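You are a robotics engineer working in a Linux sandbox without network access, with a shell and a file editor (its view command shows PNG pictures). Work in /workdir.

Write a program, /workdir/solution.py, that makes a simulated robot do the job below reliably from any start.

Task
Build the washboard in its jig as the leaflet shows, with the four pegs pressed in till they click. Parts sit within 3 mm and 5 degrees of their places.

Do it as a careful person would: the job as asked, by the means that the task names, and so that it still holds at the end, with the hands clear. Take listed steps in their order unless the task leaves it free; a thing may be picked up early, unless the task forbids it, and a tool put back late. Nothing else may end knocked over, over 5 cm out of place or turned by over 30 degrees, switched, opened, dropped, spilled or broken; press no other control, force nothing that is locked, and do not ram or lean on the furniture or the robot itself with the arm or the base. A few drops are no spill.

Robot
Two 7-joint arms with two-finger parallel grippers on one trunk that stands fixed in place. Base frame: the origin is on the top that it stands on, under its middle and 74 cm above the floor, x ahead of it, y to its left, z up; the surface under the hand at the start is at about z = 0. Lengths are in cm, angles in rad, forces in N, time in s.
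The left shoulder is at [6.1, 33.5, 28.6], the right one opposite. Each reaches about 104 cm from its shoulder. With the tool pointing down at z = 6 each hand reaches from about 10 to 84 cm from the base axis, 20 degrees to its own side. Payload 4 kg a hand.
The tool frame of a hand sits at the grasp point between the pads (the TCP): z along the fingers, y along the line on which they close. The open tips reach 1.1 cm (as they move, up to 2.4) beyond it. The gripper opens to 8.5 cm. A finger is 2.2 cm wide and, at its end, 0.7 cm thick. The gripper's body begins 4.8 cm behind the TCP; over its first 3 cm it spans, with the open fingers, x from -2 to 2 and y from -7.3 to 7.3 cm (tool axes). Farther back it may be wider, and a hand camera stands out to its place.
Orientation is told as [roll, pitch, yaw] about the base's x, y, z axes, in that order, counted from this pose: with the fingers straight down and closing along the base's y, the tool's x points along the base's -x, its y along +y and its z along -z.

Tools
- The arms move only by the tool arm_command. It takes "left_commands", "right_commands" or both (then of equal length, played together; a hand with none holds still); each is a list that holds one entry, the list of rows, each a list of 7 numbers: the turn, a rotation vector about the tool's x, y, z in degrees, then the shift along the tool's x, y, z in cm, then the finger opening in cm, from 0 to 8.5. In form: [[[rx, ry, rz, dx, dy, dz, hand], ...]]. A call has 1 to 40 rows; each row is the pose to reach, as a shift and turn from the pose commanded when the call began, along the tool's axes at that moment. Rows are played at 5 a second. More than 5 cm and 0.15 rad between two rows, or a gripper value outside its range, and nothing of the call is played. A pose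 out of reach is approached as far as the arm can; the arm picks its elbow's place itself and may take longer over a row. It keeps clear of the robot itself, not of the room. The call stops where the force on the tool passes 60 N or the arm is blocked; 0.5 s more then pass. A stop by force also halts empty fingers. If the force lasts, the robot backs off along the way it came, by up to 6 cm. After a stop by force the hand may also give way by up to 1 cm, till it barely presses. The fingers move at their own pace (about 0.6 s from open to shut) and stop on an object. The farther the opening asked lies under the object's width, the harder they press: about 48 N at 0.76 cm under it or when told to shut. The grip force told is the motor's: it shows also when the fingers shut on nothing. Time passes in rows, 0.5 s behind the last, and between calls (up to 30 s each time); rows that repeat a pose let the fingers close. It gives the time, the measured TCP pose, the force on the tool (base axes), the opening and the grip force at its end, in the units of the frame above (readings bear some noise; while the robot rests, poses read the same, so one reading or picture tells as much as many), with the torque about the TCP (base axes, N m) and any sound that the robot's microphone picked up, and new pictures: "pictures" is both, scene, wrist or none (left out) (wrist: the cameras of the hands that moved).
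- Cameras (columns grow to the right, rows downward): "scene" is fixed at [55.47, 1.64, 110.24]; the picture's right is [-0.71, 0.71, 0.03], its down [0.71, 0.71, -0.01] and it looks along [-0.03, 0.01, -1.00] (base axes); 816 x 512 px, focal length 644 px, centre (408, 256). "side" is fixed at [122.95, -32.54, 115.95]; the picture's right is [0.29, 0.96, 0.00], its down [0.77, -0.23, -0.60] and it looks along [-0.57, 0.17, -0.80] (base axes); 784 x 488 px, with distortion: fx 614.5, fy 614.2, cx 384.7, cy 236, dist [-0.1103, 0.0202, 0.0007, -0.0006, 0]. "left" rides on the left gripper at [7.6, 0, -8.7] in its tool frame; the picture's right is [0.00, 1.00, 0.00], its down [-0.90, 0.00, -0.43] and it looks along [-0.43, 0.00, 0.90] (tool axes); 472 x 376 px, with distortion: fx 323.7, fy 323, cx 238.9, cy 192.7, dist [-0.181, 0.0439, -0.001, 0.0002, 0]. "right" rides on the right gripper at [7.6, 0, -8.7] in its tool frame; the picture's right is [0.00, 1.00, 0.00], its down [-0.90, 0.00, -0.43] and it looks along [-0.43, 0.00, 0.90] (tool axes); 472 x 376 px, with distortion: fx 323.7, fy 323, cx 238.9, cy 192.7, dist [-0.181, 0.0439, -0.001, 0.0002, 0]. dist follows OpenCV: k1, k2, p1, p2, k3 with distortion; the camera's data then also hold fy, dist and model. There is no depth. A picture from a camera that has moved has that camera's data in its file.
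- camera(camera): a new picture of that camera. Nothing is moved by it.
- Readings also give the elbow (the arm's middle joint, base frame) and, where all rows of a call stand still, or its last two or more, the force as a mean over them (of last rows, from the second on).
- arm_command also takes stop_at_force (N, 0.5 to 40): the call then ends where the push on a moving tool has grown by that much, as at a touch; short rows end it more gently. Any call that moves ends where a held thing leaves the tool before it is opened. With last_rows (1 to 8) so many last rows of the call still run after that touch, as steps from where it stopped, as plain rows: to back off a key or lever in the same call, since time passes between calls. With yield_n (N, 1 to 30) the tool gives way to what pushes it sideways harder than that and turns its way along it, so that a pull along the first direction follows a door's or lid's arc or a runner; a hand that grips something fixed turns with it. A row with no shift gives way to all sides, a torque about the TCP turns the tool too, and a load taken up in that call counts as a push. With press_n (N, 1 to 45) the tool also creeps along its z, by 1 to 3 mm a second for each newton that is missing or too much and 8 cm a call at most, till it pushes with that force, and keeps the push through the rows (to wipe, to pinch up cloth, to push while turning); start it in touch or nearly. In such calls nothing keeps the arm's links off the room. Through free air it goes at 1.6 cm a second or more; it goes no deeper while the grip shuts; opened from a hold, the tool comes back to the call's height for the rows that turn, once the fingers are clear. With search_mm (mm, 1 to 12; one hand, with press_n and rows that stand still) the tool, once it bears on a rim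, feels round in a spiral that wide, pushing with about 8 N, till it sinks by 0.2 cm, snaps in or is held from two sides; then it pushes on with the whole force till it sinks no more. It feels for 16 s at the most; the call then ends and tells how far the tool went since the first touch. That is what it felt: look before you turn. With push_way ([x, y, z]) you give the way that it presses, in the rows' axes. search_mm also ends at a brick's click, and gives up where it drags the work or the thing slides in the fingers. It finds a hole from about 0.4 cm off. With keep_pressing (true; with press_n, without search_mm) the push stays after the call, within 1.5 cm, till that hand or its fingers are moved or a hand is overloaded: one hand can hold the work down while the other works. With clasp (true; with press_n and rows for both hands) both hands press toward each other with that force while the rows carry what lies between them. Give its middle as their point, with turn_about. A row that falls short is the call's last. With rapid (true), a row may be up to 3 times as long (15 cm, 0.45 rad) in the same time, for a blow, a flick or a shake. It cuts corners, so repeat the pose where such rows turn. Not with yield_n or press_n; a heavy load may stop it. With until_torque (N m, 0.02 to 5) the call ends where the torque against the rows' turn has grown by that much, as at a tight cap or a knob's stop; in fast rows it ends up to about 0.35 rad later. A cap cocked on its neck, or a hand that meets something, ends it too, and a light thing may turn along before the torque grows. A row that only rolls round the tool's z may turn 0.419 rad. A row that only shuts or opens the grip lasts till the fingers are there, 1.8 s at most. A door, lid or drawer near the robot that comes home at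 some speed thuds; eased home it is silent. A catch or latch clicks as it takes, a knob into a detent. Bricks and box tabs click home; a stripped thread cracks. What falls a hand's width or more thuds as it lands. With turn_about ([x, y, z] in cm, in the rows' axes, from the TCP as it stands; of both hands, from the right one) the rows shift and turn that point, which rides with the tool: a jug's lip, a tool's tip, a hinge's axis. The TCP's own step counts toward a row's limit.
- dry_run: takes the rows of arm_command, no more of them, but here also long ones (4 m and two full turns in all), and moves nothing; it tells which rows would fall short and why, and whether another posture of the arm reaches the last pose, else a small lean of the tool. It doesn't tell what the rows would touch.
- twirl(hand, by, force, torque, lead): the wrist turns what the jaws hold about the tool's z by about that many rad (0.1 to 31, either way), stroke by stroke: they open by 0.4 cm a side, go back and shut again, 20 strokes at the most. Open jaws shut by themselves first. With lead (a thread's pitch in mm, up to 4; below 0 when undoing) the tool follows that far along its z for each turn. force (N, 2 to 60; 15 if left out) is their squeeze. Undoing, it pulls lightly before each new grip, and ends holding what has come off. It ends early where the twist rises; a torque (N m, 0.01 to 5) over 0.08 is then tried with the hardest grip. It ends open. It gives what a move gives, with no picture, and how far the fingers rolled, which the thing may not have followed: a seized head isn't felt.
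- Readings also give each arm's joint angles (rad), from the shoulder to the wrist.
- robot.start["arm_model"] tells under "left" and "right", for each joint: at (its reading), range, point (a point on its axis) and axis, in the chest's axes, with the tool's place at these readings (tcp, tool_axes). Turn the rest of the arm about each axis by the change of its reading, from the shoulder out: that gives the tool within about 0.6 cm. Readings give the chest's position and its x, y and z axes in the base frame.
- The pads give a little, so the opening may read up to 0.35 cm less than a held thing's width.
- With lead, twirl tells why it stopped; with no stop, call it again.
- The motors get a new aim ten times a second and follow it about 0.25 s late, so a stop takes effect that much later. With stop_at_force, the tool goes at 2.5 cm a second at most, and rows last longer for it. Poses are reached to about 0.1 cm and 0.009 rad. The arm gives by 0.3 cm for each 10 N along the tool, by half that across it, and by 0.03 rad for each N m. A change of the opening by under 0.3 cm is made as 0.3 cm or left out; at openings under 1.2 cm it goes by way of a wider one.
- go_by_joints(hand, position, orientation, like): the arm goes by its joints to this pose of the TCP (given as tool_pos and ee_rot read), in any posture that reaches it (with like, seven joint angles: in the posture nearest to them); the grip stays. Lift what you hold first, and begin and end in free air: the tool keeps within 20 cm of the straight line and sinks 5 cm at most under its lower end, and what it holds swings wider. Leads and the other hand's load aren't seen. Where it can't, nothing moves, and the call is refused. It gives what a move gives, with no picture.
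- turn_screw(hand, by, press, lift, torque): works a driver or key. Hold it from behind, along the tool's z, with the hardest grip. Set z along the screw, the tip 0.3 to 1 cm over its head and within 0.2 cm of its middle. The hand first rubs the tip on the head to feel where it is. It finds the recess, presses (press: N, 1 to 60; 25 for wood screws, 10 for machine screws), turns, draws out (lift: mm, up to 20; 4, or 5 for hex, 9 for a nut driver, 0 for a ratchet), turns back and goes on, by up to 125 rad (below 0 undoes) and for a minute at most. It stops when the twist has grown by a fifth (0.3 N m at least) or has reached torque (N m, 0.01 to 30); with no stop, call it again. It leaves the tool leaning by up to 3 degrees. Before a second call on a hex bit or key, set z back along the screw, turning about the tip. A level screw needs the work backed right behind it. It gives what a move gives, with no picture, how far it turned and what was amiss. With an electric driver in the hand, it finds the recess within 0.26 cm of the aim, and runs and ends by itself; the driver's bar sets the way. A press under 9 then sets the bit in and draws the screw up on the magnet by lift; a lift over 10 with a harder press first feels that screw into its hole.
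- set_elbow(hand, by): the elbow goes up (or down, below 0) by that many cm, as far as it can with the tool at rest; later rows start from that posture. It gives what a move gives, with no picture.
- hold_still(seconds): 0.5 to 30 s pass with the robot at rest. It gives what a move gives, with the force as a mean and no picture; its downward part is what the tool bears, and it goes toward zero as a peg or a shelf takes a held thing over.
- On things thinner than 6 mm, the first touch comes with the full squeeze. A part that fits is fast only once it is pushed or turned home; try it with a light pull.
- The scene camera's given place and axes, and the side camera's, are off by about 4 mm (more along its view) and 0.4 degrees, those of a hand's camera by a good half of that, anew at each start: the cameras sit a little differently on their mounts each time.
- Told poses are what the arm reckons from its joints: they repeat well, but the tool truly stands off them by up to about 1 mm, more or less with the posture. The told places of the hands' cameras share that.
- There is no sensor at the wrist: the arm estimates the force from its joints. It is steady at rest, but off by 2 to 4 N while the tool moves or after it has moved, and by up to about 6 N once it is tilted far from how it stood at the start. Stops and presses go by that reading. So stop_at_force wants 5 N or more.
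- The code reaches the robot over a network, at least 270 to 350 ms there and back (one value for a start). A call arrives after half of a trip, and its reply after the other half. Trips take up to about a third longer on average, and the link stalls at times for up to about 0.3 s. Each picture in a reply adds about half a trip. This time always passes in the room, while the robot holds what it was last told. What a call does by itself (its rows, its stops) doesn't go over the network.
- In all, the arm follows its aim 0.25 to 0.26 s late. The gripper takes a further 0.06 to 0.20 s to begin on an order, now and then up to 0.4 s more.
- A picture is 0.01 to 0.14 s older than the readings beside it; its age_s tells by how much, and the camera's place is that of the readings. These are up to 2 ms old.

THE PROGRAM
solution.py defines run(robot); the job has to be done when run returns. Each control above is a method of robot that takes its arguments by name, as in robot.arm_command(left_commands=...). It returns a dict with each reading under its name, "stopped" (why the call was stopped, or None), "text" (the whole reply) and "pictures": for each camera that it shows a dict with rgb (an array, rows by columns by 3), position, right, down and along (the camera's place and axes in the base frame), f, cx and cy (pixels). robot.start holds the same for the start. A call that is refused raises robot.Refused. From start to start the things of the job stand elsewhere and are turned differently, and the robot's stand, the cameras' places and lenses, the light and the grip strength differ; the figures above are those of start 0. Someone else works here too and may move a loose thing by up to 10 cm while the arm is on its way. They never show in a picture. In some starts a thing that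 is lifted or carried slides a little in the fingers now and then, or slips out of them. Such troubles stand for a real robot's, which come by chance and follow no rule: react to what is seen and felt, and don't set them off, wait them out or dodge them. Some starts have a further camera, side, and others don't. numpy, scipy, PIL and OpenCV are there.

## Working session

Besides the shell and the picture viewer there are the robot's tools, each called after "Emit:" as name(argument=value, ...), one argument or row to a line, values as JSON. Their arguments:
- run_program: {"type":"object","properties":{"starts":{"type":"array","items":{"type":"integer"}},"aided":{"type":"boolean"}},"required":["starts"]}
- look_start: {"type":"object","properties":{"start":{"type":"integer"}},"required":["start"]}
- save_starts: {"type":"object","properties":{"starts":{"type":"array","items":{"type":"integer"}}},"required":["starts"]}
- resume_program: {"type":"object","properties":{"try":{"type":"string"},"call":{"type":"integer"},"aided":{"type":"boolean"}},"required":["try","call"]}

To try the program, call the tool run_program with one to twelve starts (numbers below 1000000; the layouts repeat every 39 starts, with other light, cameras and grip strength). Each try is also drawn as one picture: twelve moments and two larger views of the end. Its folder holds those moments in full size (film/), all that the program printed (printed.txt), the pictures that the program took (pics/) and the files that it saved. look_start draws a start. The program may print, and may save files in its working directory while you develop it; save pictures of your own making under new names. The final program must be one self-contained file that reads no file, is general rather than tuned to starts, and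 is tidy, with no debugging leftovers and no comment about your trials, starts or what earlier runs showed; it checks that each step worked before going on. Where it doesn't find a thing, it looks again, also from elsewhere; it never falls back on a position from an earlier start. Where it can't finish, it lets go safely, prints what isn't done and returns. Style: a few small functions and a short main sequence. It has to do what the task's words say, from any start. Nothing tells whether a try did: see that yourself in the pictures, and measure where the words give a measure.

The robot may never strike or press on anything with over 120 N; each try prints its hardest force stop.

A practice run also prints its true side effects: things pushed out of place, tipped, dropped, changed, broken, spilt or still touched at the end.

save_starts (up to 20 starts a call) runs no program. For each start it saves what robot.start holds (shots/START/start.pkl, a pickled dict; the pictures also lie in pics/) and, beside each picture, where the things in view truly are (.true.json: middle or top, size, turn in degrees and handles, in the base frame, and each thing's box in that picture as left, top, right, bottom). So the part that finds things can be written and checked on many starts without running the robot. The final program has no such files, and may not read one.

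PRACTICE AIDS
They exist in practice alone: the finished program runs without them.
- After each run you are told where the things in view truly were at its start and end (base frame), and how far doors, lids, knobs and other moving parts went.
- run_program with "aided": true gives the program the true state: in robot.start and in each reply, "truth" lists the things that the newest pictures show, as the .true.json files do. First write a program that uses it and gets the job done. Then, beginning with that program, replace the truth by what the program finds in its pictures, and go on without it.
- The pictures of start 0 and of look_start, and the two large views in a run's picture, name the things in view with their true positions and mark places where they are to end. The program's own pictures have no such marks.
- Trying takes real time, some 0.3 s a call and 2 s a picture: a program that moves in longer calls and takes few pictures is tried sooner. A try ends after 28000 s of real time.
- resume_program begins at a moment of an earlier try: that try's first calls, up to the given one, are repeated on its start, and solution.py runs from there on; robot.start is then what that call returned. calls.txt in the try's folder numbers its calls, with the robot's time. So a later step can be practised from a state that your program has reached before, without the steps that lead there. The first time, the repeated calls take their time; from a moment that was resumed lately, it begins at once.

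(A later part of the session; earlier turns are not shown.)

```bash
cd /workdir; cat src/30_camera.py; cat t_slide2.py; cat t_slide4.py
```

```text
# ---------------------------------------------------------------- pictures

CLEAR = 9.0                                        # the step in brightness of an edge that is not in doubt


class View:
    """A picture, the camera that took it, and the boxes of the fingers in it."""

    def __init__(self, picture, mount=np.eye(4), tool=None, fingers=()):
        self.rgb = cv2.GaussianBlur(picture["rgb"].astype(np.float32), (0, 0), 0.6)
        axes = np.array([picture["right"], picture["down"], picture["along"]]).T
        self.told = frame(picture["position"], Rotation.from_matrix(axes).as_matrix())
        self.pose = self.told @ mount
        self.focal = np.array([picture["f"], picture.get("fy", picture["f"])])
        self.centre = np.array([picture["cx"], picture["cy"]])
        self.distortion = np.array(picture.get("dist", np.zeros(5)), float)
        self.tool, self.fingers = tool, list(fingers)

    @property
    def eye(self):
        return self.pose[:3, 3]

    def lens(self, points):
        """The pixels of points that are given in the camera's frame."""
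        depth = np.maximum(points[..., 2], norm(points[..., :2], axis=-1) / 3 + 0.01)
        x, y = points[..., 0] / depth, points[..., 1] / depth
        k1, k2, p1, p2, k3 = self.distortion
        r = np.minimum(x * x + y * y, 2)
        gain = 1 + r * (k1 + r * (k2 + r * k3))
        bent = [x * gain + 2 * p1 * x * y + p2 * (r + 2 * x * x), y * gain + p1 * (r + 2 * y * y) + 2 * p2 * x * y]
        return np.stack(bent, axis=-1) * self.focal + self.centre

    def pixels(self, points):
        return self.lens(apply(inv(self.pose), points))

    def shows(self, points, boxes=()):
        """Which points lie in the picture and behind neither a finger nor one of the boxes."""
        pixels = self.pixels(points)
        inside = ((pixels > 3) & (pixels < np.array(self.rgb.shape[1::-1]) - 4)).all(1)
        inside[inside] = ~hidden(self.eye, points[inside], [*self.fingers, *boxes])
        return inside

    def tinted(self, tint, boxes):
        """A weighted sum of the log colours, less its wider mean; NaN on the rim, the fingers and the boxes."""
        clear = np.pad(np.ones(np.subtract(self.rgb.shape[:2], 2), np.float32), 1)
        for one in [*self.fingers, *boxes]:
            cv2.fillConvexPoly(clear, cv2.convexHull(self.pixels(box_points([one], 4)).astype(np.int32)), 0)
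        tinted = np.log(self.rgb + 8) @ np.float32(tint)
        mean = cv2.blur(tinted * clear, (151, 151)) / (cv2.blur(clear, (151, 151)) + 1e-6)
        return np.where(clear > 0, tinted - mean, np.nan)

    def in_tint(self, tint, contrast):
        """The view in grey, the darker the more it has of the tint; the contrast becomes a clear edge."""
        view = copy(self)
        tinted = cv2.GaussianBlur(np.log(self.rgb + 8) @ np.float32(tint), (0, 0), 0.7)
        view.rgb = np.dstack([tinted * -CLEAR / contrast] * 3)
        return view


def sample(image, pixels):
    """The image at pixels, which come as an array of rows by columns by 2."""
    pixels = pixels.astype(np.float32)
    return cv2.remap(image, pixels[..., 0], pixels[..., 1], cv2.INTER_CUBIC, borderMode=cv2.BORDER_REPLICATE)


def drawn_edges(view, edges, pose):
    """For edges at a pose in the camera's frame: pixels, directions, normals, and the sign of the darker side."""
    pixels = view.lens(apply(pose, edges[:, 0]))
    along, darker = (view.lens(apply(pose, edges[:, 0] + 0.01 * edges[:, k])) - pixels for k in (1, 2))
    along /= norm(along, axis=1, keepdims=True) + 1e-12
    normals = along[:, ::-1] * [1, -1]
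    return pixels, along, normals, np.sign(np.sum(darker * normals, axis=1, keepdims=True))


def nearest_edges(view, edges, pose, reach):
    """For edges at a pose in the camera's frame: the nearby edges of the picture, their normals and weights."""
    pixels, along, normals, darker = drawn_edges(view, edges, pose)
    offsets = np.arange(-reach - 1.5, reach + 1.6, 0.5)
    across = pixels[:, None] + offsets[:, None] * normals[:, None]
    colours = np.mean([sample(view.rgb, across + k * along[:, None]) for k in (-1.5, 0, 1.5)], axis=0)
    change = colours[:, 2:] - colours[:, :-2]
    grey = change.mean(2)
    strength = np.sqrt(grey ** 2 + 3 * change.var(2))
    strength[darker * grey > 0] = 0
    before, here, after, offsets = strength[:, :-2], strength[:, 1:-1], strength[:, 2:], offsets[2:-2]
    score = np.sqrt(here) * ((here > before) & (here >= after)) * np.exp(-0.5 * (offsets / reach) ** 2)
    best = np.arange(len(edges)), score.argmax(1)
    found = score[best] > 0
    bend = np.minimum(before[best] - 2 * here[best] + after[best], -1e-6)
    offset = offsets[best[1]] + found * 0.25 * (before[best] - after[best]) / bend
    return pixels + offset[:, None] * normals, normals, found * np.clip((here[best] - 1.5) / 8, 0, 1)


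def align(sightings, poses_for, spread, start=None, reaches=(8, 4, 2, 2)):
    """Find the numbers that lay edges on those of the pictures.

    sightings are pairs of a view and edges; poses_for(numbers) gives the pose of each in its
    camera's frame; spread is how far from 0 each number is likely to be. Returns the numbers and,
    for each, the share of the edge points that tell of it and lie on an edge of the picture.
    """
    spread = np.array(spread, float)
    numbers = np.zeros(len(spread)) if start is None else np.array(start, float)
    for reach in reaches:
        found = [nearest_edges(view, edges, pose, reach) for (view, edges), pose in zip(sightings, poses_for(numbers))]
        pixels, normals, weights = (np.concatenate(part) for part in zip(*found))

        def misses(guess):
            drawn = [view.lens(apply(pose, edges[:, 0])) for (view, edges), pose in zip(sightings, poses_for(guess))]
            return np.sum((np.concatenate(drawn) - pixels) * normals, axis=1)

        miss = misses(numbers)
        slopes = np.array([misses(numbers + 1e-3 * nudge) - miss for nudge in np.diag(spread)]).T / 1e-3
        step = np.zeros(len(spread))
        for scale in np.geomspace(reach / 2, max(0.35, reach / 8), 8):
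            weighted = slopes.T * 4 * weights / (1 + ((miss + slopes @ step) / scale) ** 2) ** 2
            step = -np.linalg.solve(weighted @ slopes + np.eye(len(step)), weighted @ miss + numbers / spread)
        numbers = numbers + step * spread
    agrees = (np.abs(miss + slopes @ step) < 0.8) * np.minimum(1, 3 * weights)
    return numbers, agrees @ slopes ** 2 / (np.sum(slopes ** 2, axis=0) + 1e-9)


def sighting(view, thing, pose, boxes):
    """The view and those edges of the thing that it shows, if the thing is at this pose."""
    edges = thing.shape.seen_from(apply(inv(pose), view.eye))
    own = [] if thing.kind == "peg" else placed(pose, thing.shape.boxes)
    return view, edges[view.shows(apply(pose, edges[:, 0]), [*boxes, *own])]


def fit(views, thing, spread, boxes=(), pivot=None, start=np.zeros(6), reaches=(8, 4, 2, 2), play=0.0):
    """The thing's pose near its last one, and how well the pictures bear it out, from 0 to 1.

    spread is how far it may have shifted along and turned about the axes of pivot, or its own;
    play is how far each camera may be from its place.
    """
    pivot = thing.pose if pivot is None else pivot
    rest, cameras = inv(pivot) @ thing.pose, [inv(view.pose) @ pivot for view in views]
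    plays = np.full(2 * len(views) if play else 0, play)
    numbers = np.r_[start, 0 * plays]
    for stage in (reaches[:1], reaches[1:]):
        sightings = [sighting(view, thing, pivot @ twist(numbers[:6]) @ rest, boxes) for view in views]
        used = [k for k, (_, edges) in enumerate(sightings) if len(edges) >= 12]
        if not used:
            return thing.pose, 0.0

        def poses_for(guess):
            moved = twist(guess[:6]) @ rest
            return [shift(*guess[6 + 2 * k:8 + 2 * k]) @ cameras[k] @ moved for k in used]

        numbers, support = align([sightings[k] for k in used], poses_for, np.r_[spread, plays], numbers, stage)
    return pivot @ twist(numbers[:6]) @ rest, support[:3][np.array(spread[:3]) >= 0.5 * max(spread[:3])].min()


def best_of(fits):
    return max(fits, key=lambda result: result[1])


def refit(views, thing, spread, boxes, pivot=None, starts=()):
    """Like fit, but it looks farther off only if the pictures do not clearly show the thing near its last pose."""
    fits = [fit(views, thing, np.divide(spread, 3), boxes, pivot, reaches=(2.5, 2, 2))]
    if fits[0][1] < 0.65:
        fits += [fit(views, thing, spread, boxes, pivot, np.array(start, float)) for start in (np.zeros(6), *starts)]
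    pose, support = best_of(fits)
    return (pose, support) if support > fits[0][1] + 0.1 else fits[0]


def calibrate(arm, views, things):
    """Find how the hand's camera sits, from its own finger pads and from things that several views show."""
    def poses(numbers):
        return [thing.pose @ twist(six) for thing, six in zip(things, numbers[6:].reshape(-1, 6))]

    def in_cameras(numbers):
        mount, moved = twist(numbers[:6]), poses(numbers)
        return [inv(arm.camera @ mount), *(inv(view.told @ mount) @ moved[k] for view, k in pairs)]

    pads = View(arm.robot.start["pictures"][arm.hand]), PADS.edges
    boxes = [one for thing in things for one in thing.boxes()]
    spread = np.concatenate([[0.25] * 3, [0.005] * 3, *(thing.spread for thing in things)])
    numbers = np.r_[untwist(arm.mount), np.zeros(6 * len(things))]
    pairs = list(product(views, range(len(things))))
    for reaches in ((5, 3), (2, 2)) if things else ((16, 12, 8, 4, 2, 2),):
        seen = {(view, k): sighting(view, things[k], poses(numbers)[k], boxes) for view, k in pairs}
        pairs = [pair for pair in pairs if len(seen[pair][1]) >= 12]
        numbers, _ = align([pads, *(seen[pair] for pair in pairs)], in_cameras, spread, numbers, reaches)
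        arm.mount = twist(numbers[:6])
        for view in views:
            view.pose = view.told @ arm.mount


"""replay the logged in-hand fits of boards (and low-support ones of others) with the wider slide search"""
from offline import *
from multiprocessing import Pool
def load_view(d,n):
    r=pickle.load(open(f'{d}/view{n:03d}.pkl','rb'));return View(r['pic'],r['mount'],r['tool'],r['fingers'])
def job(d):
    import re
    F=[];f=open(d+'/fits.pkl','rb')
    while 1:
        try: F.append(pickle.load(f))
        except EOFError: break
    out=[]
    for l in open(d+'/log.txt'):
        m=re.search(r'fit#(\d+) (head board|ribbed panel) INHAND',l)
        if not m: continue
        r=F[int(m[1])-1]
        if r['sup']>=.65 or r['spread'][2]<.1: continue
        v=load_view(d,r['views'][0]);t=Thing(r['kind'],r['prior'])
        slides=[(0,0,-by,0,0,0) for by in np.arange(.4,SLIDES[t.kind],.4)]
        p,s=refit([v],t,r['spread'],r['boxes'],r['pivot'],slides)
        out.append('%s:%s %s old %.2f %+.1f new %.2f %+.1f'%(d[5:].replace('_start','/'),m[1],m[2],r['sup'],(r['pose']-r['prior'])[2,3],s,(p-r['prior'])[2,3]))
    return out
if __name__=='__main__':
    with Pool(2) as P:
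        for o in P.imap(job,sorted(sum((glob.glob(f'runs/{r}_start*') for r in sys.argv[1:]),[]))):
            for l in o: print(l,flush=True)
"""support along x,y,z of every logged in-hand fit (at its logged result)"""
from showfit import *
import offline,re,collections
from multiprocessing import Pool
_al=offline.align;LAST=[0]
def al(*a,**k):
    r=_al(*a,**k);LAST[0]=r[1];return r
offline.align=al
def job(d):
    F=loadfits(d);out=[]
    for l in open(d+'/log.txt'):
        m=re.search(r'fit#(\d+) (.*?) INHAND',l)
        if not m: continue
        f=F[int(m[1])-1]
        if f['spread'][2]<.1: continue
        v=loadview(d,f['views'][0]);t=Thing(f['kind'],f['pose'])
        fit([v],t,np.divide(f['spread'],3),f['boxes'],f['pivot'],reaches=(2,2))
        out.append((f['kind'],d[5:].replace('_start','/')+':'+m[1],f['sup'],*LAST[0][:3]))
    return out
if __name__=='__main__':
    with Pool(2) as P: R=sum(P.map(job,sorted(sum((glob.glob(f'runs/{r}_start*') for r in sys.argv[1:]),[]))),[])
    for k in ('leg','rail',*BOARDS,'peg'):
        A=np.array([r[2:] for r in R if r[0]==k]);print(k,len(A),'pct 1,5,25,50: old',np.percentile(A[:,0],[1,5,25,50]),'y',np.percentile(A[:,2],[1,5,25,50]))
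        print('   ',' '.join('%s(%.2f y%.2f)'%(r[1],r[2],r[4]) for r in R if r[0]==k and r[4]<.5 and r[4]<r[2])[:900])
```

```bash
cd /workdir; cat src/70_work.py
```

```text
# ---------------------------------------------------------------- planning a move

SPARE = 1.2                                        # how much wider than a part the fingers are beside it
EITHER_WAY = [np.eye(4), turn(z=np.pi)]
FEET = {"leg": 1.0, "rail": RAIL_END, "peg": PEG_HALF, **dict.fromkeys(BOARDS, BOARD_HALF_HEIGHT)}   # below the origin

# How to move a part: the pose that it is taken to have, the tool's pose in its frame, the openings of the fingers
# on it and beside it, and its turn in the seat.
Plan = namedtuple("Plan", "part pose arm grasp openings way")


class Seat:
    """A place for a part.

    supports are the things that bear it, and where() gives its pose on them; it may be let go at
    any of the turns of that pose. It goes in by depth, and meets the supports at spots along its x.
    """

    def __init__(self, kind, supports, where, turns, depth, spots=(0,)):
        self.kind, self.supports, self.where, self.turns, self.depth = kind, supports, where, turns, depth
        self.spots = spots
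        self.feet = np.array([(x, 0, -FEET[kind]) for x in spots])


def grasp_set(width, ways, spare=SPARE):
    """From pairs of a pose of the finger tips and what speaks against it: tool poses, costs and the openings."""
    tips, costs = map(np.array, zip(*ways))
    return tips @ shift(z=-tip_reach(width)), costs + 0.6 * (SPARE - spare), (width, width + spare)


def from_above(z, tilts=(0, -0.25, 0.25), x=0.0, cost=0.0):
    return [(shift(x, z=z) @ way @ DOWN @ turn(y=tilt), cost + abs(tilt)) for way, tilt in product(EITHER_WAY, tilts)]


def aslant(about, slants, spins, depths, sides=(0,), cost=0.0):
    """The finger tips by depths beyond the origin of a frame, with the hand at slants in degrees to its z."""
    return [(about @ spin @ turn(y=slant) @ DOWN @ shift(side, z=depth) @ way,
             cost + 0.3 * min(slant, 0.5) + 0.7 * (max(depths) - depth) + 0.5 * abs(side))
            for slant, spin, depth, side, way in product(np.radians(slants), spins, depths, sides, EITHER_WAY)]


LYING = (45, 60, 75, 90, 105)
ASIDE = (0, -0.35, 0.35, -0.7, 0.7)
BY_ITS_FACES = grasp_set(0.6, from_above(BOARD_HALF_HEIGHT - 3.4))
BY_ITS_EDGES = [way for z, slant in product((0, -2, -4), (60, 75, 90, 105))    # a tip's corner passes its mid-plane
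                for way in aslant(shift(0, 1.1 * abs(np.cos(np.radians(slant))), z), [slant], [AROUND[6]],
                                  (0.9, 0.6, 0.35, 0.19), cost=1 - 0.05 * z)]
BY_ITS_SIDES = [way for x, z in product((0, -2, 2, -4, 4), (-0.6, -0.3, 0, 0.3))
                for way in from_above(z, (0, -0.25, 0.25, -0.5, 0.5), x, 0.1 * abs(x) + z + 0.6)]
BY_ITS_BODY = [way for z in (2.5, 0.5, 4.5)
               for way in aslant(shift(z=z), LYING, AROUND[::6], (0.9, 0.5, 0.1), cost=1.5 + 0.1 * abs(z - 2.5))]
BY_ITS_HEAD = aslant(shift(z=0.45), (0, 30, *LYING, 120, 135, 150, 165), AROUND, (0.75, 0.5, 0.3), ASIDE)
BY_HEAD_AND_TIP = [way for spin, skew in product(AROUND, np.radians([0, -35, 35, -55, 55]))
                   for way in aslant(spin @ turn(np.pi / 2) @ turn(z=skew), [0], [np.eye(4)], (0.75, 0.5, 0.3), ASIDE,
                                     cost=1 + abs(skew))]
GRASPS = {
    "leg": [grasp_set(3.2, BY_ITS_SIDES, spare) for spare in (SPARE, 0.5)],
    "rail": [grasp_set(2.4, from_above(RAIL_END - 5.6)),
             *(grasp_set(2.4, BY_ITS_BODY, spare) for spare in (SPARE, 0.5))],
    "head board": [BY_ITS_FACES, *(grasp_set(5.9, BY_ITS_EDGES, spare) for spare in (SPARE, 0.5))],
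    "ribbed panel": [BY_ITS_FACES],
    "peg": [grasp_set(width, ways, spare)
            for width, ways in ((1.9, BY_ITS_HEAD), (2.3, BY_HEAD_AND_TIP)) for spare in (SPARE, 0.35)],
}


def strain(bench, arm, part, poses, openings, rise):
    """For tool poses at a part: below 0 if the arm is easy there and higher by rise, infinite if it can't be there."""
    room, free, higher = np.zeros(len(poses)), np.full(len(poses), 0.2), poses.copy()
    higher[:, 2, 3] += rise
    able = (poses[:, 2, 2] < 0.05) & (np.abs(poses[:, 2, 1]) < 0.45)
    if able.any():
        room[able] = np.minimum(arm.posture(poses[able])[3], arm.posture(higher[able])[3])
    able = room > 0
    for opening in openings:
        if able.any():
            free[able] = np.minimum(free[able], arm.clearance(poses[able], opening, bench.solids(arm, part)))
            able &= free > 0.02
    return np.where(able, arm.across(poses) - np.minimum(room, 0.5) - free, np.inf)


def awkwardness(bench, arm, part, seat, tools):
    """For the tool at each turn of a seat: a cost for a poor view of it, and for letting go above it."""
    cost = 0.9 * np.sqrt(np.array(seat.turns)[:, 2, 3]) + 0.6 * np.maximum(-tools[:, 2, 0], 0) * bool(seat.supports)
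    if seat.kind == "rail" and seat.supports:
        foot, boxes = apply(seat.where(), [(x, 0, -4.5) for x in (-1.3, 1.3)]), bench.boxes(part)
        cost += [hidden(eye + 2 * UP, foot, boxes).mean() for eye in (tools @ arm.camera)[:, :3, 3]]
    return cost


def plan(bench, parts, seat, arms=None):
    """The best plan to bring one of the parts to the seat; None if there is no way."""
    goals, rises = seat.where() @ np.array(seat.turns), seat.depth + 1 - np.array(seat.turns)[:, 2, 3]
    flips = [np.eye(4)] + [turn(*np.pi * axis) for axis in np.eye(3) if seat.kind in BOARDS and parts[0].fallen]
    best, least = None, np.inf
    for (grasps, costs, openings), part, flip, arm in product(GRASPS[seat.kind], parts, flips, arms or bench.arms):
        if costs.min() - 1.4 >= least:
            continue
        pose = part.pose @ flip
        taking = costs + strain(bench, arm, part, pose @ grasps, openings, 4)
        taking += sum(np.abs((pose @ grasps - tool) * [1, 1, 1, 0.2]).max((1, 2)) < 0.2 for tool in bench.tried)
        for k in np.argsort(taking)[:np.isfinite(taking).sum()]:
            if taking[k] - 0.7 >= least:
                break
            tools = goals @ grasps[k]
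            total = taking[k] + strain(bench, arm, part, tools, openings, rises)
            if total.min() < least:
                total += awkwardness(bench, arm, part, seat, tools)
            j = total.argmin()
            ends = shift(z=4) @ pose @ grasps[k], shift(z=rises[j]) @ tools[j]
            load = placed(inv(grasps[k]), part.shape.boxes)
            if (total[j] < least and route(arm, *ends, bench.solids(arm, part), openings[1], load, [0.5])
                    and route(arm, bench.lookout(arm, 0), ends[0], bench.solids(arm), openings[1], [], [0.5])):
                best, least = Plan(part, pose, arm, grasps[k], openings, seat.turns[j]), total[j]
    return best


# ---------------------------------------------------------------- taking a part


def not_there(bench, part, support=0.0):
    """Doubt the part's place, twice over if nothing speaks for it."""
    bench.refuted += [Thing(part.kind, part.pose)] * (2 if support < 0.3 else 1)
    return Stuck(f"the {part.kind} is not where it was", part)


def right_way_up(bench, rail):
    """The pose of a fallen rail that has its z toward the end with the hole; if both are hidden, each gets its turn."""
    def likely(pose):
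        hole = Thing("hole", pose @ shift(z=RAIL_END))
        if abs(pose[2, 2]) > 0.8:
            return pose[2, 2]
        views = bench.look_closely(bench.arms, hole.pose[:3, 3], 17, rail, facing=pose[:3, 2])
        return fit(views, hole, (0.15, 0.15, 0.1, 0.01, 0.01, 0.01), bench.boxes(), reaches=(4, 2, 2))[1] or 0.45

    return max([rail.pose @ turn(y=np.pi), rail.pose], key=likely)


def look_at_part(bench, part, seat):
    """Measure a loose part from near, if may be with the hand as it is to take it."""
    rough = None if part.fallen else plan(bench, [part], seat)
    if part.kind == "peg":
        views = bench.look_closely(bench.arms, head_of(part.pose), 17, part)
        pose, support = peg_at(views, head_of(part.pose), bench.boxes(part)) if views else (None, 0)
    elif rough:
        pose, support = best_fit(bench.look_over(rough.arm, rough.pose @ rough.grasp, 9), part, bench.boxes(part))
    else:
        pose, support = best_fit(bench.look_closely(bench.arms, part.pose[:3, 3], 23, part), part, bench.boxes(part))
    if support < (0.42 if part.kind == "peg" else 0.35):
        raise not_there(bench, part, support)
    part.pose = pose
    if part.kind == "rail" and part.fallen:
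        part.pose = right_way_up(bench, part)


def grip(bench, choice):
    """Close the fingers on the part."""
    part, arm, grasp = choice.part, choice.arm, choice.grasp
    part.pose, arm.width = choice.pose, choice.openings[0]
    bench.tried.append(part.pose @ grasp)
    arm.set_opening(choice.openings[1])
    bench.travel(arm, arm.raised(part.pose @ grasp, 3 if part.kind == "peg" else 7))
    if not bench.measure([arm.look()], part, (0.5, 0.5, 0.003, 0.001, 0.001, 0.03), frame(part.pose[:3, 3])):
        raise Stuck(f"the {part.kind} has moved", part)
    take = part.pose @ grasp
    if not arm.feel(take, 10, step=0.4):
        if distance(arm.pose, take) > 0.6:
            raise Stuck(f"the fingers met something beside the {part.kind}")
        arm.play([shift(z=0.1) @ take])
    arm.set_opening(0)
    if abs(arm.gap - arm.width + 0.1) > 0.3:
        raise Stuck(f"the fingers missed the {part.kind}")
    square = untwist(inv(arm.pose) @ take) * [1, 0, 1, 0, 1, 0]     # the pads centre the part and set it square
    arm.load, arm.hold, part.source = part, twist(square) @ inv(grasp), part.pose


def pick(bench, choice):
    """Take the part and lift it clear of its holder."""
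    part, arm = choice.part, choice.arm
    grip(bench, choice)
    bench.measure_load(arm, 1 if part.fallen else (2, 1, 0.05, 1, 0.05, 1))
    low, height = arm.aim, part.pose[2, 3]
    if not (arm.feel(shift(z=4) @ low, 30, step=0.5) and load_seen(bench, arm) and part.pose[2, 3] > height + 2.5):
        arm.feel(low, 8, step=0.3)
        release(arm)
        raise Stuck(f"the {part.kind} did not come up with the hand")


def load_seen(bench, arm):
    """Measure the load, if need be again from higher up; True if a picture bears it out."""
    for _ in range(2):
        if bench.measure_load(arm):
            return True
        arm.go(arm.raised(arm.aim, 2))
    return bench.measure_load(arm)


def release(arm):
    arm.load = None
    arm.set_opening(arm.width + SPARE)
    arm.go(arm.raised(arm.aim, 6))


def set_down(bench, arm, pose):
    """Set the load down on something flat, at this pose."""
    bench.travel(arm, arm.raised(pose @ inv(arm.hold), 3.5))
    bench.measure_load(arm)
    if arm.feel(shift(z=1) @ pose @ inv(arm.hold), 8, step=0.4):
        arm.feel(shift(z=-0.1) @ pose @ inv(arm.hold), 6)
    arm.load.fallen = True
    release(arm)


# How a part is set down: the height of its origin, its lie, and the turns of it that are as good.
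RESTS = {"leg": (1, np.eye(4), [np.eye(4)]), "rail": (RAIL_END, np.eye(4), EITHER_WAY),
         "peg": (PEG_HEAD, turn(y=np.pi / 2), AROUND)}


def resting_places(bench, part):
    """Seats for the part on the free part of the leg tray, those with most room around them first."""
    for tray in bench.all("leg tray") if part.kind in RESTS else []:
        height, lie, spins = RESTS[part.kind]
        places = np.array([shift(x, y, TRAY_TOP + height) @ yaw
                           for x, y, yaw in product((0, -6, 6, -12, 12), (0, -3, 3), AROUND[::2])])
        points = np.array([apply(place @ lie, box_points(part.shape.boxes)) for place in places])
        on_tray = (np.abs(points[..., :2]) < (19, 7)).all((1, 2))
        room = on_tray * gaps(apply(tray.pose, points), 0, bench.boxes(part, tray), 5)
        turns = [shift(z=drop) @ lie @ spin for drop, spin in product((0, 0.35, 0.7, 1.05), spins)]
        for place in tray.pose @ places[np.argsort(-room, kind="stable")[:min(24, np.sum(room > 1.5))]]:
            yield Seat(part.kind, [], place.copy, turns, 1)


def lay_out(bench, part, seat):
    """Set the part down so that a hand can take it to the seat; True if there was a way to."""
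    lying = part.pose
    for rest in resting_places(bench, part):
        choice = plan(bench, [part], rest)
        part.pose = rest.where() @ rest.turns[0]
        onward = choice and plan(bench, [part], seat)
        part.pose = lying
        if onward:
            pick(bench, choice)
            set_down(bench, choice.arm, rest.where() @ choice.way)
            return True
    return False


def hand_over(bench, part, seat):
    """Have one hand take a lying board and hold it out upright to the other; gives the other's plan, or None."""
    lying = part.pose
    for (z, x), (giver, taker) in product(product((20, 25, 30), (58, 50)), (bench.arms, bench.arms[::-1])):
        place = level(x, 0, z, np.pi * (giver.shoulder[1] < 0))
        held_out = Seat(part.kind, [], place.copy, [turn(z=yaw) for yaw in (0, -0.4, 0.4)], 1)
        giving = plan(bench, [part], held_out, [giver])
        part.pose = place @ giving.way if giving else lying
        taking = giving and plan(bench, [part], seat, [taker])
        part.pose = lying
        if taking:
            pick(bench, giving)
            bench.travel(giver, place @ giving.way @ inv(giver.hold))
            bench.measure_load(giver)
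            grip(bench, taking._replace(pose=part.pose @ inv(place @ giving.way) @ taking.pose))
            giver.load, part.source = None, giving.pose
            giver.set_opening(giver.width + SPARE)
            giver.go(giver.aim @ shift(z=-8))
            return taking
    return None


def ways_out(bench, part):
    """Level shifts that give a lying part more room for a hand, the best first."""
    middle, points, boxes = part.pose[:3, 3], box_points(part.boxes()), bench.boxes(part)
    points[:, 2] = points[:, 2].min() + 0.6
    shifts = np.array([length * way[:3, 0] for length, way in product((2, 4, 6, 9, 12), AROUND)])
    rooms = np.array([gaps(points + share * shifts[:, None], 0, boxes, 3) for share in np.linspace(0, 1, 7)])
    overhead = gaps((middle + 10 * UP + np.r_[shifts, [0 * UP]])[:, None], 0, boxes, 10)
    outward = middle - bench.all("jig")[0].pose[:3, 3]
    inward = norm(outward) - norm(outward + shifts, axis=1)
    gains = rooms[-1] - rooms[0] + 0.4 * (overhead[:-1] - overhead[-1]) + 0.03 * inward - 0.1 * norm(shifts, axis=1)
    gains[rooms.min(0) < rooms[0] - 0.2] = 0
    return shifts[np.argsort(-gains)[:np.sum(gains > 0)]]


def drag(bench, part):
    """Slide a lying part clear of what hems it in, with the shut fingers pressed on it; True if there was a way to."""
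    if part.kind == "peg" or np.ptp(box_points(part.boxes())[:, 2]) > 7:
        return False
    thickness = {"leg": 1.0, "rail": 1.2}.get(part.kind, 0.3)
    poses = frame(part.pose[:3, 3] + (thickness + tip_reach(0)) * UP) @ np.array(AROUND) @ DOWN
    arms = sorted(bench.arms, key=lambda arm: norm(arm.shoulder - part.pose[:3, 3]))
    for by, arm in product(ways_out(bench, part)[:12], arms):
        strains = np.max([strain(bench, arm, part, frame(share * by) @ poses, [0], 4) for share in (0, 0.5, 1)], axis=0)
        if np.isfinite(strains.min()):
            arm.opening, start = 0, poses[strains.argmin()]
            bench.travel(arm, arm.raised(start, 3))
            if arm.feel(shift(z=-1) @ start, 6):
                raise not_there(bench, part)
            arm.play([arm.aim] * 5 + line(arm.aim, frame(by) @ arm.aim, 0.65), press_n=8)
            part.pose, part.fallen = frame(by) @ part.pose, True
            arm.go(arm.raised(arm.aim, 6))
            return True
    return False


def fetch(bench, seat):
    """Pick up a part for the seat, one that has fallen first; gives the plan for it."""
    parts = sorted(bench.all(seat.kind, False), key=lambda part: not part.fallen)
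    if len(parts) > 1 and not parts[0].fallen:
        handiest = plan(bench, parts, seat)
        parts.sort(key=lambda part: not (handiest and part is handiest.part))
    for part in parts:
        for tries in range(4):
            look_at_part(bench, part, seat)
            choice = plan(bench, [part], seat)
            if choice:
                pick(bench, choice)
                return choice
            choice = part.kind == "head board" and part.fallen and hand_over(bench, part, seat)
            if choice:
                return choice
            if tries == 3 or not (lay_out(bench, part, seat) or drag(bench, part)):
                break
    raise Stuck(f"there is no {seat.kind} that a hand can take to its place")


# ---------------------------------------------------------------- seating a part


def measure_supports(bench, arm, seat, tool):
    """Measure what bears the seat, with the hand as it is to come there, else from where it can be seen."""
    spots = sorted(apply(seat.where(), seat.feet), key=lambda spot: norm(spot - arm.aim[:3, 3]))
    upright, height = tool[2, 2] < -0.8, seat.depth + (5 if seat.kind == "rail" else 3)
    if upright:
        shifts = [(spot - apply(tool, (4, 0, 0))) * [1, 1, 0] for spot in spots] if len(seat.supports) > 1 else [0 * UP]
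        views = [view for by in shifts for view in bench.look_over(arm, frame(by) @ tool, height)]
        if all([bench.measure(views, support) for support in seat.supports]):
            return
    views = [view for spot in spots for view in bench.look_closely([arm], spot + seat.depth * UP, 17, *seat.supports)]
    if not all([bench.measure(views, support) for support in seat.supports]):
        raise Stuck(f"what is to bear the {seat.kind} is not where it was")


def height_in(seat, arm):
    """How far the load is above its place, at the foot where it is highest."""
    return (apply(arm.pose @ arm.hold, seat.feet) - apply(seat.where(), seat.feet))[:, 2].max()


def lower(bench, arm, seat, height, force, step):
    """Feel straight down till the load is at this height above its place; True if it got there."""
    beyond_it = 0.45 if seat.kind == "peg" else 0.1      # a peg has to be pushed, and the arm gives
    arm.feel(shift(z=height - beyond_it - height_in(seat, arm)) @ arm.aim, force, step)
    bench.measure_load(arm)
    return height_in(seat, arm) < height + (0.7 if seat.kind in BOARDS else 0.3)    # grooves hide how a board lies


def ease_home(bench, arm, seat):
    """Push a load that sticks in its seat while it is moved a little to and fro; True if it went home."""
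    nudges = [shift(x, y) for x, y in ((0, 0), (0, 0.2), (0, -0.2), (0.2, 0), (-0.2, 0), (0, 0))]
    rows = [seat.where() @ nudge @ inv(seat.where()) @ arm.aim for nudge in nudges for _ in range(4)]
    arm.play(rows, press_n=18, push_way=(-arm.aim[2, :3]).tolist())
    bench.measure_load(arm)
    return height_in(seat, arm) < 0.2


def sidle(arm, seat, tool):
    """Take a board in between the tenons, to this tool pose: one corner first, which nudges its rail aside."""
    foot, slant = tool @ arm.hold @ shift(z=-BOARD_HALF_HEIGHT), 1 / np.ptp(seat.spots)
    steps = ((-0.3, 2.2, slant), (-0.3, 1.35, slant), (0.25, 1.35, slant), (0.25, 0.5, 0), (0, 0.5, 0))
    first, *others = (foot @ shift(x, z=z) @ turn(y=lean) @ inv(foot) @ tool for x, z, lean in steps)
    arm.go(first)
    return all(arm.feel(pose, 8, step=0.25) for pose in others)


def pecks(seat, ring):
    """Small changes of a seat's pose to try in turn: none, then those on a ring."""
    pitch = ring * 0.1
    angles = np.linspace(0, 2 * np.pi, 4 * ring + 3)[1:]
    shifts = [shift(pitch * np.cos(angle), pitch * np.sin(angle)) for angle in angles]
    turns = [turn(z=side * 2 * pitch / np.ptp(seat.spots)) for side in (-1, 1) if len(seat.spots) > 1]
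    return [np.eye(4), *turns, *shifts] if ring else [np.eye(4)] * 2


def insert(bench, arm, seat, way):
    """Lower the load into its seat; if it catches, lift it and try again, later on a little to one side."""
    def tool(height, peck=np.eye(4)):
        return shift(z=height - end) @ seat.where() @ peck @ way @ inv(arm.hold)

    def goes_in(peck):
        if grooved and not sidle(arm, seat, tool(hover, peck)):
            return False
        arm.settle(tool(hover, peck), apply(arm.hold, seat.feet))
        if not lower(bench, arm, seat, entry, 14 if seat.kind == "peg" else 8, 0.1):
            return False
        return not entry or lower(bench, arm, seat, end, 18, 0.3) or (not end and ease_home(bench, arm, seat))

    grooved = seat.kind in BOARDS and seat.supports
    hover = seat.depth + (-1.4 if grooved else 0.25)
    entry, end = max(0, seat.depth - (3 if seat.kind in BOARDS else 0.5)), way[2, 3]
    for ring in (0, 1, 2):
        if seat.supports:
            measure_supports(bench, arm, seat, tool(0))
        bench.measure_load(arm)
        bench.travel(arm, arm.raised(tool(seat.depth), 2.5))
        if not load_seen(bench, arm):
            raise Stuck(f"the {seat.kind} has turned in the hand")
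        for peck in pecks(seat, ring):
            if goes_in(peck):
                return
            arm.go(shift(z=seat.depth + 0.8 - height_in(seat, arm)) @ arm.aim, step=1)
    raise Stuck(f"the {seat.kind} does not go into its place")


def sits(bench, arms, part, seat, views=()):
    """Look whether the part sits in the seat, and if so count it as built."""
    before, spread = part.pose, (0.05 if part.kind in BOARDS else 0.3, 0.3, 0.3, 0.01, 0.015, 0.05)
    part.pose = seat.where()
    top = part.pose[:3, 3] + FEET[part.kind] * UP
    seen = bench.measure(views, part, spread) or bench.measure(bench.look_closely(arms, top, 20, part), part, spread)
    off = inv(seat.where()) @ part.pose
    part.built = seen and norm(apply(off, seat.feet) - seat.feet, axis=1).max() < 0.33 and abs(heading(off)) < 0.09
    part.pose = seat.where() @ level(*off[:2, 3], 0, heading(off)) if part.built else part.pose if seen else before
    return part.built


def bring(bench, seat):
    """Bring a loose part into the seat; gives the arm that holds it there."""
    bench.hints = [Thing(seat.kind, shift(z=share * seat.depth) @ seat.where()) for share in (0, 0.5, 1)]
    choice = fetch(bench, seat)
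    insert(bench, choice.arm, seat, choice.way)
    return choice.arm


def built_in(bench, seat):
    return next((part for part in bench.all(seat.kind, True) if distance(part.pose, seat.where()) < 2), None)


def put_in(bench, seat):
    """Fill the seat, unless a part has slipped into it, and see that the part sits; gives the part."""
    for part in bench.all(seat.kind, False):
        if distance(part.pose, seat.where()) < 1 and sits(bench, bench.arms, part, seat):
            return part
    arm = bring(bench, seat)
    part = arm.load
    release(arm)
    part.pose, part.fallen = seat.where(), True
    if not sits(bench, [arm], part, seat, bench.look_over(arm, arm.aim, 3)):
        raise Stuck(f"the {part.kind} does not sit in its place", part)
    return part
```

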